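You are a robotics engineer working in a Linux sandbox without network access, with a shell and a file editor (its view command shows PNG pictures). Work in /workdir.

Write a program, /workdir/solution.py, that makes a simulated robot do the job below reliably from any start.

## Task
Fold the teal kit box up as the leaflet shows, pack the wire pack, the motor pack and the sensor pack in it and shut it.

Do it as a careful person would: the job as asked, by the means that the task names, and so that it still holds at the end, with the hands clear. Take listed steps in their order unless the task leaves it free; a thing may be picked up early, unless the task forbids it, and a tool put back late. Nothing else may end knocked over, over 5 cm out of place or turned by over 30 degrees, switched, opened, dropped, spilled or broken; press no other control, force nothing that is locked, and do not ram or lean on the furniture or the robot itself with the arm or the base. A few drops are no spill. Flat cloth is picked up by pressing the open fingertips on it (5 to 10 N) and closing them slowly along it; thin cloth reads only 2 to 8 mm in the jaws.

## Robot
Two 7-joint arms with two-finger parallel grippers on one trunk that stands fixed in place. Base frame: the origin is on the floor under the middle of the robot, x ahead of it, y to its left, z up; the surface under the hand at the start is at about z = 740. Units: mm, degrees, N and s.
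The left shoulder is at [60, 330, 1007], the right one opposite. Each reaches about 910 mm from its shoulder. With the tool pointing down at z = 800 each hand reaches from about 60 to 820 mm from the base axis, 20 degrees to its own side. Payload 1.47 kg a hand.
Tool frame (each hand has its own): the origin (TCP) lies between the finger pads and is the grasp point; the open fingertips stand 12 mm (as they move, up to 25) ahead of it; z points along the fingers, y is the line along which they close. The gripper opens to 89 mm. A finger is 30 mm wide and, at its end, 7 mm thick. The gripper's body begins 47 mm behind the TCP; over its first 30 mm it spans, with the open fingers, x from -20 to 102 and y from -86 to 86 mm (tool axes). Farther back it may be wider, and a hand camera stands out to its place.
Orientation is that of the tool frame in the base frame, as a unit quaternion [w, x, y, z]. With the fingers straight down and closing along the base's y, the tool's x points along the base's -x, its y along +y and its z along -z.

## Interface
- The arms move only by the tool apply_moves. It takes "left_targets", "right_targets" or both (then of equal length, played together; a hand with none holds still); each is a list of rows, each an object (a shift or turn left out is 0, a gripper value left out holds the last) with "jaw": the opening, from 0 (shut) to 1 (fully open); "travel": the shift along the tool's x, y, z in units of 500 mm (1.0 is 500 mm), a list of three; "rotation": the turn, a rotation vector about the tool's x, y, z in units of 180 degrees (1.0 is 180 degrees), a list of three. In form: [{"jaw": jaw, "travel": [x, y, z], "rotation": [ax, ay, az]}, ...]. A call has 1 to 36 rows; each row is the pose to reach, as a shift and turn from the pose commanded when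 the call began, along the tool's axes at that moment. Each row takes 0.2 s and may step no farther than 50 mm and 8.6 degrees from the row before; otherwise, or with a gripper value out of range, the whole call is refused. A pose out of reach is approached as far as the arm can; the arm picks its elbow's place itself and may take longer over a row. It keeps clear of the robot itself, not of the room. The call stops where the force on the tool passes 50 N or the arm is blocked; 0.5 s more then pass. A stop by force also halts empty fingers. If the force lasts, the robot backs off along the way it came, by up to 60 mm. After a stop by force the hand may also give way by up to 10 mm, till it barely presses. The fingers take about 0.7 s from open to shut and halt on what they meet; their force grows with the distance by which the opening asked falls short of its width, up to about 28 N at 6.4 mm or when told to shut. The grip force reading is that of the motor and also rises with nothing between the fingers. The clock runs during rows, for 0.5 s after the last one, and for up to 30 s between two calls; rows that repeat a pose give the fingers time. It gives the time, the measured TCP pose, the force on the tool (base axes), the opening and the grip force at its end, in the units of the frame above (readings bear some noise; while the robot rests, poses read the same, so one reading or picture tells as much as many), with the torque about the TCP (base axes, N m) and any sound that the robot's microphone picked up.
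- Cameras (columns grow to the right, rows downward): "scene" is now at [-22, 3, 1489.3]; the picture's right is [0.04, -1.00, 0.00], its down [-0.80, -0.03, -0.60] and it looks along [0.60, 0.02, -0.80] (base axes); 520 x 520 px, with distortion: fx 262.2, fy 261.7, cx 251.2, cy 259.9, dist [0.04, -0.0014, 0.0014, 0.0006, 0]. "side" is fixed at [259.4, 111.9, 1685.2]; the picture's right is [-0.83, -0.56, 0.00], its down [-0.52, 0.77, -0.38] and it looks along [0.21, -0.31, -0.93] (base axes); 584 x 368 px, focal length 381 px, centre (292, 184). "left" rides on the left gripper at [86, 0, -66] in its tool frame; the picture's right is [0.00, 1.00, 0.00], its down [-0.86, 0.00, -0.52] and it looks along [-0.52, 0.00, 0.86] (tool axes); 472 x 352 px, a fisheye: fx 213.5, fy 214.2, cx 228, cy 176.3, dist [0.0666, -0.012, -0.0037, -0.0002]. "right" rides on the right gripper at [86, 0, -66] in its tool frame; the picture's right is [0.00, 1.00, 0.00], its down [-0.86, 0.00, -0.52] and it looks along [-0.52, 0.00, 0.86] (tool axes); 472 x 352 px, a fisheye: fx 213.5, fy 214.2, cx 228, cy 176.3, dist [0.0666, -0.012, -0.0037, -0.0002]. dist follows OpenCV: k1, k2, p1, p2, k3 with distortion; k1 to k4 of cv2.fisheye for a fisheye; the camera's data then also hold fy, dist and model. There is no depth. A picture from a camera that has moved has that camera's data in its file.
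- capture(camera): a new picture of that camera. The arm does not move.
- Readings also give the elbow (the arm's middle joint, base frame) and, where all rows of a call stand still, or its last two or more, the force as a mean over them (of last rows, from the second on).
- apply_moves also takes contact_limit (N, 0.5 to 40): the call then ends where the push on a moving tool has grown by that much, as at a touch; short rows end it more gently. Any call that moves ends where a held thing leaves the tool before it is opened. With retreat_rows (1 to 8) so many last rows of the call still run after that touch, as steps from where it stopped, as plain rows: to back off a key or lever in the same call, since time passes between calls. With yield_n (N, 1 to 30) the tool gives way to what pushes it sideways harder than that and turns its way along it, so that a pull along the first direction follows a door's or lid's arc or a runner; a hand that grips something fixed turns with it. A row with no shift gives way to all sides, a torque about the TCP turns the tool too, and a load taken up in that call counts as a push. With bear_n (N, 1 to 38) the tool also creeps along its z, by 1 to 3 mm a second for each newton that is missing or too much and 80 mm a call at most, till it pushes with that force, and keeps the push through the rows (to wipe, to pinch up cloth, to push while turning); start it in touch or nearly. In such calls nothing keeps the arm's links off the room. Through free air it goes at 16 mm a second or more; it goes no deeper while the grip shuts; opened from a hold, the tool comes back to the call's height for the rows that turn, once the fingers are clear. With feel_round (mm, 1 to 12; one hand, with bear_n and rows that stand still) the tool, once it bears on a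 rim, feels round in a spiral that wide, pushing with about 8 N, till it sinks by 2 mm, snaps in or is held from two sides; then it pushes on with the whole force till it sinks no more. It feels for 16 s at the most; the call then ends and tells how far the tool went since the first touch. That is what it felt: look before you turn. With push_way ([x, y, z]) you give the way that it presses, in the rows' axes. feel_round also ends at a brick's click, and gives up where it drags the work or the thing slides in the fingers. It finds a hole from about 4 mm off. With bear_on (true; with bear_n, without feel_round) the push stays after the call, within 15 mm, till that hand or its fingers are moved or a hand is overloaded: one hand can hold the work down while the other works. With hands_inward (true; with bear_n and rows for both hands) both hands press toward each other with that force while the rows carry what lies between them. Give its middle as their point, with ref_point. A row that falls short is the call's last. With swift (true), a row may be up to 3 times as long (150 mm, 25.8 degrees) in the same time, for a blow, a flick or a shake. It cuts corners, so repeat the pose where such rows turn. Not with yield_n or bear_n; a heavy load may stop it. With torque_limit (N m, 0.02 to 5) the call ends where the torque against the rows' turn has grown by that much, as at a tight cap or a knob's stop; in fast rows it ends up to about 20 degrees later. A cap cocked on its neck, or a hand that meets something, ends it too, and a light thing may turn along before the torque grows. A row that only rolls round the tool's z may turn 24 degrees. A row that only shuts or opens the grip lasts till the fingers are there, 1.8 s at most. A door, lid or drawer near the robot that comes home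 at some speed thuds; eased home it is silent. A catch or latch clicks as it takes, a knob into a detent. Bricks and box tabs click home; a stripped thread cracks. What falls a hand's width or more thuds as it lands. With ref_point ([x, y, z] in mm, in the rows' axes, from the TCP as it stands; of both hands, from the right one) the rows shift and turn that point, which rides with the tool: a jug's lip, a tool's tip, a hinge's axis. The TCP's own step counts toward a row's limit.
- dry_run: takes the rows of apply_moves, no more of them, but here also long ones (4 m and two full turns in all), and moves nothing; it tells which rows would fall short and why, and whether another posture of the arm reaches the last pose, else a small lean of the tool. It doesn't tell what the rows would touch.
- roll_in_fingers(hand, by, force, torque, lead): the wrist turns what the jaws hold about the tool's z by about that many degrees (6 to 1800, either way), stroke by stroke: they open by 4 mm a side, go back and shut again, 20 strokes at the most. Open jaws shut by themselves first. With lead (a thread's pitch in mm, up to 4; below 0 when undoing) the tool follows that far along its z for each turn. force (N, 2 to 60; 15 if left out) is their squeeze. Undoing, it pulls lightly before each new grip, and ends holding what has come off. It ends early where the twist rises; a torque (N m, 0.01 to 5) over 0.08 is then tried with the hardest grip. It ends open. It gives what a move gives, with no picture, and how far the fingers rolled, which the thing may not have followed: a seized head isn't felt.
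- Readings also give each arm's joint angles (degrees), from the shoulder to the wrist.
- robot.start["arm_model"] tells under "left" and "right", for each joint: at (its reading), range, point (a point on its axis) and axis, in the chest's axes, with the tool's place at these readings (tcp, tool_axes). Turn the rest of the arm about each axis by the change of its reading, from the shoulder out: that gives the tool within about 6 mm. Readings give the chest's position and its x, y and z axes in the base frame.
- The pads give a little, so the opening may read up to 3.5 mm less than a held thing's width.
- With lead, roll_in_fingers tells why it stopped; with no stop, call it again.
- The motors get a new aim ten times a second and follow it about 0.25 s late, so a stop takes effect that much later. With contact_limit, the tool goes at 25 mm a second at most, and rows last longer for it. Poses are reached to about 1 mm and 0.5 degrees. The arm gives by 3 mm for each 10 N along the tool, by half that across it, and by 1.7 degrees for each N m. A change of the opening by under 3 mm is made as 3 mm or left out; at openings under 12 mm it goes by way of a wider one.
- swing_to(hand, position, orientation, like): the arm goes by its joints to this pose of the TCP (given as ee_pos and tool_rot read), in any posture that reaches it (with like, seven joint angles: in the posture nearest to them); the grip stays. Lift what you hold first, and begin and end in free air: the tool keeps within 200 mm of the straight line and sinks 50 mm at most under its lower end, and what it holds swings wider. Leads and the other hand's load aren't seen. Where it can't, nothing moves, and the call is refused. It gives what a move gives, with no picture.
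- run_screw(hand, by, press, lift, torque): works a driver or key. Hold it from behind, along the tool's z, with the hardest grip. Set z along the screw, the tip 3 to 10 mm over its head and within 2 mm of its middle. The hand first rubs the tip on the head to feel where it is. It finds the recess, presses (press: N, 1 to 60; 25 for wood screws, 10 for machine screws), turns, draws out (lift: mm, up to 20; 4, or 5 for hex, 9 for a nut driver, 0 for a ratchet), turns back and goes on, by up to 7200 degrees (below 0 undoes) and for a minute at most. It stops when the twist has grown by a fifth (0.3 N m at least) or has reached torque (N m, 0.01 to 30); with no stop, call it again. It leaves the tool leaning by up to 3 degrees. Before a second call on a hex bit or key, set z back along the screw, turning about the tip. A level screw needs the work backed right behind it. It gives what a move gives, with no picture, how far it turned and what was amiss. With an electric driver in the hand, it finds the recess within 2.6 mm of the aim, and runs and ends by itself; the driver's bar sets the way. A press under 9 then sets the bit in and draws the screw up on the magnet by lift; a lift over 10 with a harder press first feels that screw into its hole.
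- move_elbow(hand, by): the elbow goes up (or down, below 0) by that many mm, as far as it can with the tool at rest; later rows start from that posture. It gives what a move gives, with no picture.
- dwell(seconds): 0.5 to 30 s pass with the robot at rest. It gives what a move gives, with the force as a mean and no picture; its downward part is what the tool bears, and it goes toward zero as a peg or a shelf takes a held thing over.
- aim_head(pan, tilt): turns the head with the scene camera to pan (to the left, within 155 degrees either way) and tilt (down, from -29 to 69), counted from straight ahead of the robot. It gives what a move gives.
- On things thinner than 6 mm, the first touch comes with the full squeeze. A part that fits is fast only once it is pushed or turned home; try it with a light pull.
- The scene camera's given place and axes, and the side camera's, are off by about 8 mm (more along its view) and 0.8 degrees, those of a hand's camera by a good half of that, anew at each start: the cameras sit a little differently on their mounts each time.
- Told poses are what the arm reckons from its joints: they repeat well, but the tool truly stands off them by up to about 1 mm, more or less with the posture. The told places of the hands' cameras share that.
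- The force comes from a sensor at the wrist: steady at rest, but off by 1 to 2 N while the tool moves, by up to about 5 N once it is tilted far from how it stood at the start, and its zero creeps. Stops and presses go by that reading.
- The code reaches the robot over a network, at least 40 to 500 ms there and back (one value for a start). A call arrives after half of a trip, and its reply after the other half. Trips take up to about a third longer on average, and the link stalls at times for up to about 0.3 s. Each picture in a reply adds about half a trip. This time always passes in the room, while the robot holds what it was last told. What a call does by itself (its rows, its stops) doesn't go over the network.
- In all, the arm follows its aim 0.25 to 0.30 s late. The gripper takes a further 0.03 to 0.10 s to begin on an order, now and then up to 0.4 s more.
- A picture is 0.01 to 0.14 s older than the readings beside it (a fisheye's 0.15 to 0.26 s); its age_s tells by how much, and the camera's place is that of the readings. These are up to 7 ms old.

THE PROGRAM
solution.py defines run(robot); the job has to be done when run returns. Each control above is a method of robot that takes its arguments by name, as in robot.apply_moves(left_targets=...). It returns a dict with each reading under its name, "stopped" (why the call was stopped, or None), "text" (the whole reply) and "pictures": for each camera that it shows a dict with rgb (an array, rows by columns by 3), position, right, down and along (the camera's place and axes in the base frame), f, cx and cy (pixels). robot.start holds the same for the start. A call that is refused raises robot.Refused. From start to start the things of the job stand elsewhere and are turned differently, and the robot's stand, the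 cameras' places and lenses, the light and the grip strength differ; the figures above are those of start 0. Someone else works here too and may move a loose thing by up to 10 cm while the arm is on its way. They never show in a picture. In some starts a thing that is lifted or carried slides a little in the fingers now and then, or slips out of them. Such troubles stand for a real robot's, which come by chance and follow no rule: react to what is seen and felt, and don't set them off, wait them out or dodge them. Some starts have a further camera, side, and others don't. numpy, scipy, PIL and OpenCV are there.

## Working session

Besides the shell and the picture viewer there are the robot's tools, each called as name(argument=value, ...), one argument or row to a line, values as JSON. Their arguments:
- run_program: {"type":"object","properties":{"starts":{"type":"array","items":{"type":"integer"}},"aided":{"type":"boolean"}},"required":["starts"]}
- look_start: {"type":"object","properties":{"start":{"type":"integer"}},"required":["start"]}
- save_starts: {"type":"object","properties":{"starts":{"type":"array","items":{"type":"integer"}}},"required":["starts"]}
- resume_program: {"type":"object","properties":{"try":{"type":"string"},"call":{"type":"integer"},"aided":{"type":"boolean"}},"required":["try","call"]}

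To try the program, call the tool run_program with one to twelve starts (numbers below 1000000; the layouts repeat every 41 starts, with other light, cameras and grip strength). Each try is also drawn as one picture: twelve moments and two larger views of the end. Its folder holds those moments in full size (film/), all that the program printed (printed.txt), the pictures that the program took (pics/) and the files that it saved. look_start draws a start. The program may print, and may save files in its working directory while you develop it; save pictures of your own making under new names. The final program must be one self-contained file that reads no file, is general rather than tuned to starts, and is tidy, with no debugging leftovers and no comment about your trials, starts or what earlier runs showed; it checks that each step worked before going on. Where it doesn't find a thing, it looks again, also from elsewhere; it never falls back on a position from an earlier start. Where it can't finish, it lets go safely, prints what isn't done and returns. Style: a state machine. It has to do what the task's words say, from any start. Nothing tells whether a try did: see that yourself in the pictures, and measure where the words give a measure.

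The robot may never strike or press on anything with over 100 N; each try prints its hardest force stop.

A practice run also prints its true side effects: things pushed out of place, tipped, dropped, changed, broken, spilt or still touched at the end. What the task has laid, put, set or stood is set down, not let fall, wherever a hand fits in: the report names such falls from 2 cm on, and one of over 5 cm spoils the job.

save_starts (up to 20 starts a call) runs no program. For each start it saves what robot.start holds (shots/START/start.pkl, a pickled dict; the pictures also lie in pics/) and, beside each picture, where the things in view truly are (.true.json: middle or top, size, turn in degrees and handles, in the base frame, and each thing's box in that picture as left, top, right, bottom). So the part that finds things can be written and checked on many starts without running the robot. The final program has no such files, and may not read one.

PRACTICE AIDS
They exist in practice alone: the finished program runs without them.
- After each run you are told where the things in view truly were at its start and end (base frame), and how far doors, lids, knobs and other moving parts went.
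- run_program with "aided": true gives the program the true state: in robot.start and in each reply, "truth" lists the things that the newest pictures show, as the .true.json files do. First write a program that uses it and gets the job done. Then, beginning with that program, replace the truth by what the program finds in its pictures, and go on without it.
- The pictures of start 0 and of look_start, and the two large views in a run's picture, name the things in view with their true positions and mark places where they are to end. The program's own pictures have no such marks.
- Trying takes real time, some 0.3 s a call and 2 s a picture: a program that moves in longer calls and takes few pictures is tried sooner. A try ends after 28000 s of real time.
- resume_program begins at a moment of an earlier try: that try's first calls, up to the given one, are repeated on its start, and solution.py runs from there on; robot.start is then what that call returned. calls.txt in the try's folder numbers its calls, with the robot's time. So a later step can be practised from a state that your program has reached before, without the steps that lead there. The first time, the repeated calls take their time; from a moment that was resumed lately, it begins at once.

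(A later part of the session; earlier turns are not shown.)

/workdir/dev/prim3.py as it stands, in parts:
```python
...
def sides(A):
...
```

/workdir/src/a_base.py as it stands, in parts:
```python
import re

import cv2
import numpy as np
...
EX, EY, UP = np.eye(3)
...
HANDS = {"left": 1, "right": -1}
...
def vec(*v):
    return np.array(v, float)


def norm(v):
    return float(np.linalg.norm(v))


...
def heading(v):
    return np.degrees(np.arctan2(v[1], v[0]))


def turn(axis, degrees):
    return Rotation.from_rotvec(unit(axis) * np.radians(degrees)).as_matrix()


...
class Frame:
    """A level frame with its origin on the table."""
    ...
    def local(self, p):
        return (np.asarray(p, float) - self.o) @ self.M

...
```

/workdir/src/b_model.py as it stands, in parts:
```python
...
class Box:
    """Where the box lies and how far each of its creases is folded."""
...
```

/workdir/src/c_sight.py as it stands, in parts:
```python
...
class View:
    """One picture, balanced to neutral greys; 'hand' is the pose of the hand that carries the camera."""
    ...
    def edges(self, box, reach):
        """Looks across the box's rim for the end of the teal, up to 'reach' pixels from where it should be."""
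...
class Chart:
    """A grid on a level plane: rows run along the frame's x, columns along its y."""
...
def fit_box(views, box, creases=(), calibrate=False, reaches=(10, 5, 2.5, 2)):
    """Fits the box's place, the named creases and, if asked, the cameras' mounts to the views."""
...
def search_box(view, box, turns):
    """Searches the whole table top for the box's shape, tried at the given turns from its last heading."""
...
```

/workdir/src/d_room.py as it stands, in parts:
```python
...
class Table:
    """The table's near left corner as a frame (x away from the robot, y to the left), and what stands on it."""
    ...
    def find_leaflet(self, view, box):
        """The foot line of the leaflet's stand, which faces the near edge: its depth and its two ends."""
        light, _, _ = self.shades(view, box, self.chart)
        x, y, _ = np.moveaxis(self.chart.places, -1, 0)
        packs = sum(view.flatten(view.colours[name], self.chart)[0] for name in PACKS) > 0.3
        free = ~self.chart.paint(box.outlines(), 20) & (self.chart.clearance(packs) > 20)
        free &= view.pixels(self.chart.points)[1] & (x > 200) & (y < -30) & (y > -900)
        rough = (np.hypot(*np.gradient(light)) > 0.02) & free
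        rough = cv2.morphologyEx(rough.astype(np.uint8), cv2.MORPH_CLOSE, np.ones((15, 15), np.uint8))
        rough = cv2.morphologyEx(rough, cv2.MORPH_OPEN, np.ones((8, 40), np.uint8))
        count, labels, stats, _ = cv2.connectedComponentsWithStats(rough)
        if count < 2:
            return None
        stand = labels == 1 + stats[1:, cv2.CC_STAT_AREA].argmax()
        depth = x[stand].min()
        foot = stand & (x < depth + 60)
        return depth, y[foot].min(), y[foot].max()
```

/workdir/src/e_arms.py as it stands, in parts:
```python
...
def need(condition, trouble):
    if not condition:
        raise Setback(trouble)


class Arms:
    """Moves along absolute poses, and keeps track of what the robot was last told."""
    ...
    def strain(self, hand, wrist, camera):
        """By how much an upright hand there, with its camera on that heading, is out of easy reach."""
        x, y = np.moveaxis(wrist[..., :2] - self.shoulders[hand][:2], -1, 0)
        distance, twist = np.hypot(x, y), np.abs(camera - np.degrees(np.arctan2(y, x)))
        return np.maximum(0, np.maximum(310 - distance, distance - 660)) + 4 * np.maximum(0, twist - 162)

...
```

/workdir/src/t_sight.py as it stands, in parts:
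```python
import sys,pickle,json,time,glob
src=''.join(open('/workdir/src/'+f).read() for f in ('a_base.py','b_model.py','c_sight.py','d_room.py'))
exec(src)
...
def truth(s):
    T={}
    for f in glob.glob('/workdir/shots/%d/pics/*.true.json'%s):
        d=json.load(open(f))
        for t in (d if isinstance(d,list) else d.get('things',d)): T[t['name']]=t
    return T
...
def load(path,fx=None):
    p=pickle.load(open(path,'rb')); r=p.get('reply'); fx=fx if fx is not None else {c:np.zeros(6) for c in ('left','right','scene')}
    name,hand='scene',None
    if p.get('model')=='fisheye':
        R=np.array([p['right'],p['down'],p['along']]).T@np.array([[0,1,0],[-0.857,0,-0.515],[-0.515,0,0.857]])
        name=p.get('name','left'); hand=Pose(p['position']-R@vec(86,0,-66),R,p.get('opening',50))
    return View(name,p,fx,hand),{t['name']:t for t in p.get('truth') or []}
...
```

```bash
cd /workdir; cat >> src/d_room.py <<'E'

    def footing(self, points):
        """How far each point lies inside the table's near and left edges."""
        x, y, _ = np.moveaxis(self.frame.local(points), -1, 0)
        return np.minimum(x, -y)

    def headroom(self, points):
        """How far each point keeps from the leaflet, which leans back from its foot."""
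        x, y, z = np.moveaxis(self.frame.local(points), -1, 0)
        depth, right, left = self.leaflet
        return np.maximum(depth + 8 + 0.6 * z - x, np.maximum(y - left + 15, right + 15 - y))


class Station:
    """What a stage of the work asks of the box's place, in the box's frame.

    'carried' must lie on the table and 'room' be free. Each task lists the ways to do it, and each way
    the wrists' places: hand, x, y and the camera's heading."""

    def __init__(self, carried, room, tasks):
        self.carried, self.room = (np.array([(x, y, 0.0) for x, y in points]) for points in (carried, room))
        self.tasks = tasks

    def cost(self, table, arms, origins, yaw):
        M = turn(UP, yaw)
        off = np.maximum(0, -table.footing(origins[..., None, :] + self.carried @ M.T)).max(-1)
        foul = np.maximum(0, -table.headroom(origins[..., None, :] + self.room @ M.T)).max(-1)
        strains = [np.min([sum(arms.strain(hand, origins + M @ vec(x, y, 0), yaw + camera) ** 2
                               for hand, x, y, camera in way) for way in task], 0) for task in self.tasks]
        return np.sqrt((3 * off) ** 2 + (4 * foul) ** 2 + sum(strains))

    def best(self, table, arms, now):
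        """The place for the box, which is the present one if that will do."""
        origins = Chart(table.frame, (60, 330), (-700, -60), 5.0).points.reshape(-1, 3)
        detour = 0.02 * np.linalg.norm(origins - now.o, axis=1)
        choices = []
        for slant in range(-30, 31, 3):
            yaw = table.frame.yaw + slant
            costs = np.mean([self.cost(table, arms, origins + d, yaw) for d in (EX * 8, EX * -8, EY * 8, EY * -8)], 0)
            i = np.argmin(costs + detour)
            choices.append((costs[i] + detour[i] + 0.3 * abs(slant), costs[i], Frame(*origins[i], yaw)))
        _, cost, frame = min(choices, key=lambda choice: choice[0])
        return now if self.cost(table, arms, now.o, now.yaw) < cost + 12 else frame


def either_hand(work, hold, y):
    """The two ways to fold a panel that points along x: the hands stand in line, cameras to their own sides."""
    return [[(a, work, y, 90 * HANDS[a]), (b, hold, y, 90 * HANDS[b])] for a, b in permutations(HANDS)]


WALLS = Station(carried=[(-150, -20), (-150, 20), (150, 0), (-20, 195), (20, 195), (-20, -235)],
                room=[(-165, -135), (-165, 135), (-25, 215), (25, 215), (165, 135), (165, 0), (165, -135),
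                      (130, -240), (70, -305), (-70, -305), (-130, -240)],
                tasks=[either_hand(-175, 62, 0), either_hand(175, -62, 0),
                       [[("right", -87, -110, -90), ("right", 87, -110, 90), ("left", 45, 128, 0)]],
                       [[("left", -87, 110, 90), ("left", 87, 110, -90), ("right", 0, -190, 0)]]])
WINGS = Station(carried=[(-140, -225), (-140, -185), (-86, 75), (86, 75)],
                room=[(-90, 75), (90, 75), (155, -180), (155, -230), (70, -330), (-70, -330), (-155, -205)],
                tasks=[either_hand(-165, 58, -205), either_hand(165, -58, -205),
                       [[("right", 0, -340, 0), ("left", 0, -80, 0)]]])
LID = Station(carried=[(-90, -200), (-86, 75), (86, 75)],
              room=[(-90, 75), (120, 75), (120, -305), (-90, -305)],
              tasks=[[[("left", 86, 240, -90), ("right", -82, -340, 90), ("right", -82, 50, 90)]],
                     [[("right", 0, -430, 0), ("left", 0, 220, 0)]]])


E
python - <<'E'
s=open('/workdir/src/a_base.py').read()
s=s.replace("import re\n","import re\nfrom itertools import permutations\n",1)
open('/workdir/src/a_base.py','w').write(s)
s=open('/workdir/src/d_room.py').read()
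s=s.replace("""        if count < 2:
            return None
""","""        need(count > 1, "the leaflet doesn't show")
""")
open('/workdir/src/d_room.py','w').write(s)
E
sed -i "s/'d_room.py')/'d_room.py','e_arms.py')/" src/t_sight.py
cat > src/t4.py <<'E'
exec(open('/workdir/src/t_sight.py').read())
class R: pass
for s in (list(map(int,sys.argv[1:])) or range(41)):
    r=pickle.load(open('/workdir/shots/%d/start.pkl'%s,'rb')); T=truth(s); R.start=r; A=Arms(R)
    fx={c:np.zeros(6) for c in ('left','right','scene')}
    v=View('scene',r['pictures']['scene'],fx)
    b=search_box(v,Box(Frame(400,0,740,0)),range(0,360,5)); b=fit_box([v],b,reaches=(5,3,2))
    t=Table(v,b); t0=time.time()
    if s==1: t.leaflet=(340,-700,-230)
    o='%2d T(%3.0f %3.0f)'%(s,*t.frame.o[:2]); f=b.frame
    for S in (WALLS,WINGS,LID):
        g=S.best(t,A,f); o+=' | %s(%3.0f %4.0f %3.0f) c%2.0f'%('=' if g is f else ' ',g.o[0],g.o[1],g.yaw,S.cost(t,A,g.o,g.yaw)); f=g
    print(o,'%.1fs'%(time.time()-t0))
E
python src/t4.py
```

```text
 0 T(275 197) |  (440  -83  -3) c 0 |  (430  -38   0) c 0 |  (455  -48   0) c 0 1.0s
 1 T(260  38) |  (514   12  30) c 0 |  (425  100  46) c25 |  (475   23  34) c 0 0.9s
 2 T(196 228) |  (376    8  -6) c 0 |  (371  108   0) c 0 |  (406 -167   0) c 0 1.1s
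 3 T(192 203) |  (372   -2  -3) c 0 |  (377   88   0) c 0 |  (412 -157   0) c 0 1.0s
 4 T(242 361) | =(434  -17   6) c11 |  (432  -19   0) c 0 |  (462  -19   0) c 0 1.0s
 5 T(175 317) |  (353    0  -0) c13 |  (359  140  -0) c 0 |  (394  205  -0) c 0 1.1s
 6 T(194 193) |  (373   -9   1) c 1 |  (393   -4  -2) c 0 |  (420 -133   1) c 0 1.0s
 7 T(195 250) |  (380   20  -9) c 0 |  (365  125   0) c 0 |  (400 -175   0) c 0 1.0s
 8 T(199 359) |  (369   -1   0) c 0 | =(369   -1   0) c12 |  (419 -106   3) c 0 1.0s
 9 T(308 261) |  (461 -157  -1) c 0 |  (453  -27  -1) c 0 | =(453  -27  -1) c 3 1.0s
10 T(283 347) |  (443  -13   0) c 0 | =(443  -13   0) c 0 | =(443  -13   0) c 8 1.0s
11 T(200 237) |  (385  -13   0) c 0 | =(385  -13   0) c 7 |  (430 -123   0) c 0 0.9s
12 T(243 246) |  (428  -69   0) c 0 |  (428  -39   0) c 0 |  (458  -39   0) c 0 1.0s
13 T(200 153) |  (368  -53  -4) c35 | =(368  -53  -4) c17 |  (394 -205  -4) c 0 1.0s
14 T(289 256) |  (442  -96  -1) c 0 |  (438  -36  -1) c 0 |  (463  -37  -1) c 0 1.0s
15 T(234 298) |  (404  -32   0) c 0 | =(404  -32   0) c 2 |  (449  -72   0) c 0 1.0s
16 T(193 245) |  (366   -2  -0) c 1 |  (377   83  -0) c 0 |  (410 -167  -0) c 0 1.0s
17 T(241 291) |  (411  -44   0) c 0 | =(411  -44   0) c 1 |  (451  -64   0) c 0 1.0s
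18 T(222 285) |  (392  -20   0) c 0 | =(392  -20   0) c 5 |  (437 -110   0) c 0 1.0s
19 T(199 140) |  (439  -44 -28) c 0 |  (422   61   4) c 0 |  (397 -165   2) c 0 1.0s
20 T(300 255) |  (487 -164  -1) c 0 |  (445  -33  -1) c 0 | =(445  -33  -1) c11 0.9s
21 T(233 137) |  (427  -56 -12) c 0 |  (417   54  -4) c 0 |  (421  -46   6) c 0 0.9s
22 T(236 303) | =(408  -79   3) c11 |  (421  -42   0) c 0 |  (456  -47   0) c 0 1.0s
23 T(292 192) |  (467 -208   0) c 0 |  (447  -28   0) c 0 | =(447  -28   0) c 3 0.9s
24 T(195 303) |  (370   -2   0) c 0 | =(370   -2   0) c11 |  (415 -152   0) c 0 1.0s
25 T(227 305) |  (392  -20   0) c 0 | =(392  -20   0) c 5 |  (437 -110   0) c 0 0.9s
26 T(206 245) |  (375    1  -2) c 0 | =(375    1  -2) c 6 |  (416 -165  -2) c 0 1.0s
27 T(314 283) |  (483 -189   1) c 0 |  (469   -9   1) c 0 | =(469   -9   1) c 0 0.9s
28 T(234 349) |  (393  -19  -1) c 0 | =(393  -19  -1) c 2 |  (442  -50   2) c 0 0.9s
29 T(301 255) |  (461 -155   0) c 0 |  (451  -25   0) c 0 | =(451  -25   0) c 0 0.9s
30 T(184 302) |  (369    2   0) c 0 | =(369    2   0) c11 |  (414 -153   0) c 0 0.9s
31 T(301 159) |  (468 -202  -0) c 0 |  (449  -27  -0) c 0 | =(449  -27  -0) c 4 1.0s
32 T(229 122) |  (444  -83 -21) c 0 |  (404  -58  -3) c 0 |  (429 -128   0) c 0 0.9s
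33 T(273 333) |  (433  -82   0) c 0 |  (423  -42   0) c 0 |  (453  -57   0) c 0 0.9s
34 T(236 133) |  (431  -67 -12) c 0 | =(431  -67 -12) c 1 |  (441  -97   0) c 0 0.9s
35 T(276 297) |  (436  -68   0) c 0 |  (431  -38   0) c 0 |  (456  -48   0) c 0 0.9s
36 T(239 165) |  (409  -40  -3) c 0 | =(409  -40  -3) c 0 |  (444  -90   0) c 0 0.9s
37 T(286 254) |  (446 -111   0) c 0 |  (436  -36   0) c 0 |  (456  -41   0) c 0 1.0s
38 T(297 246) |  (457 -134   0) c 0 |  (447  -29   0) c 0 | =(447  -29   0) c 3 0.9s
39 T(244 363) | =(412  -64  -5) c 7 | =(412  -64  -5) c 0 |  (450  -84  -0) c 0 0.9s
40 T(234 295) |  (424  -65   0) c 0 |  (424  -40   0) c 0 |  (454  -50   0) c 0 1.0s
```

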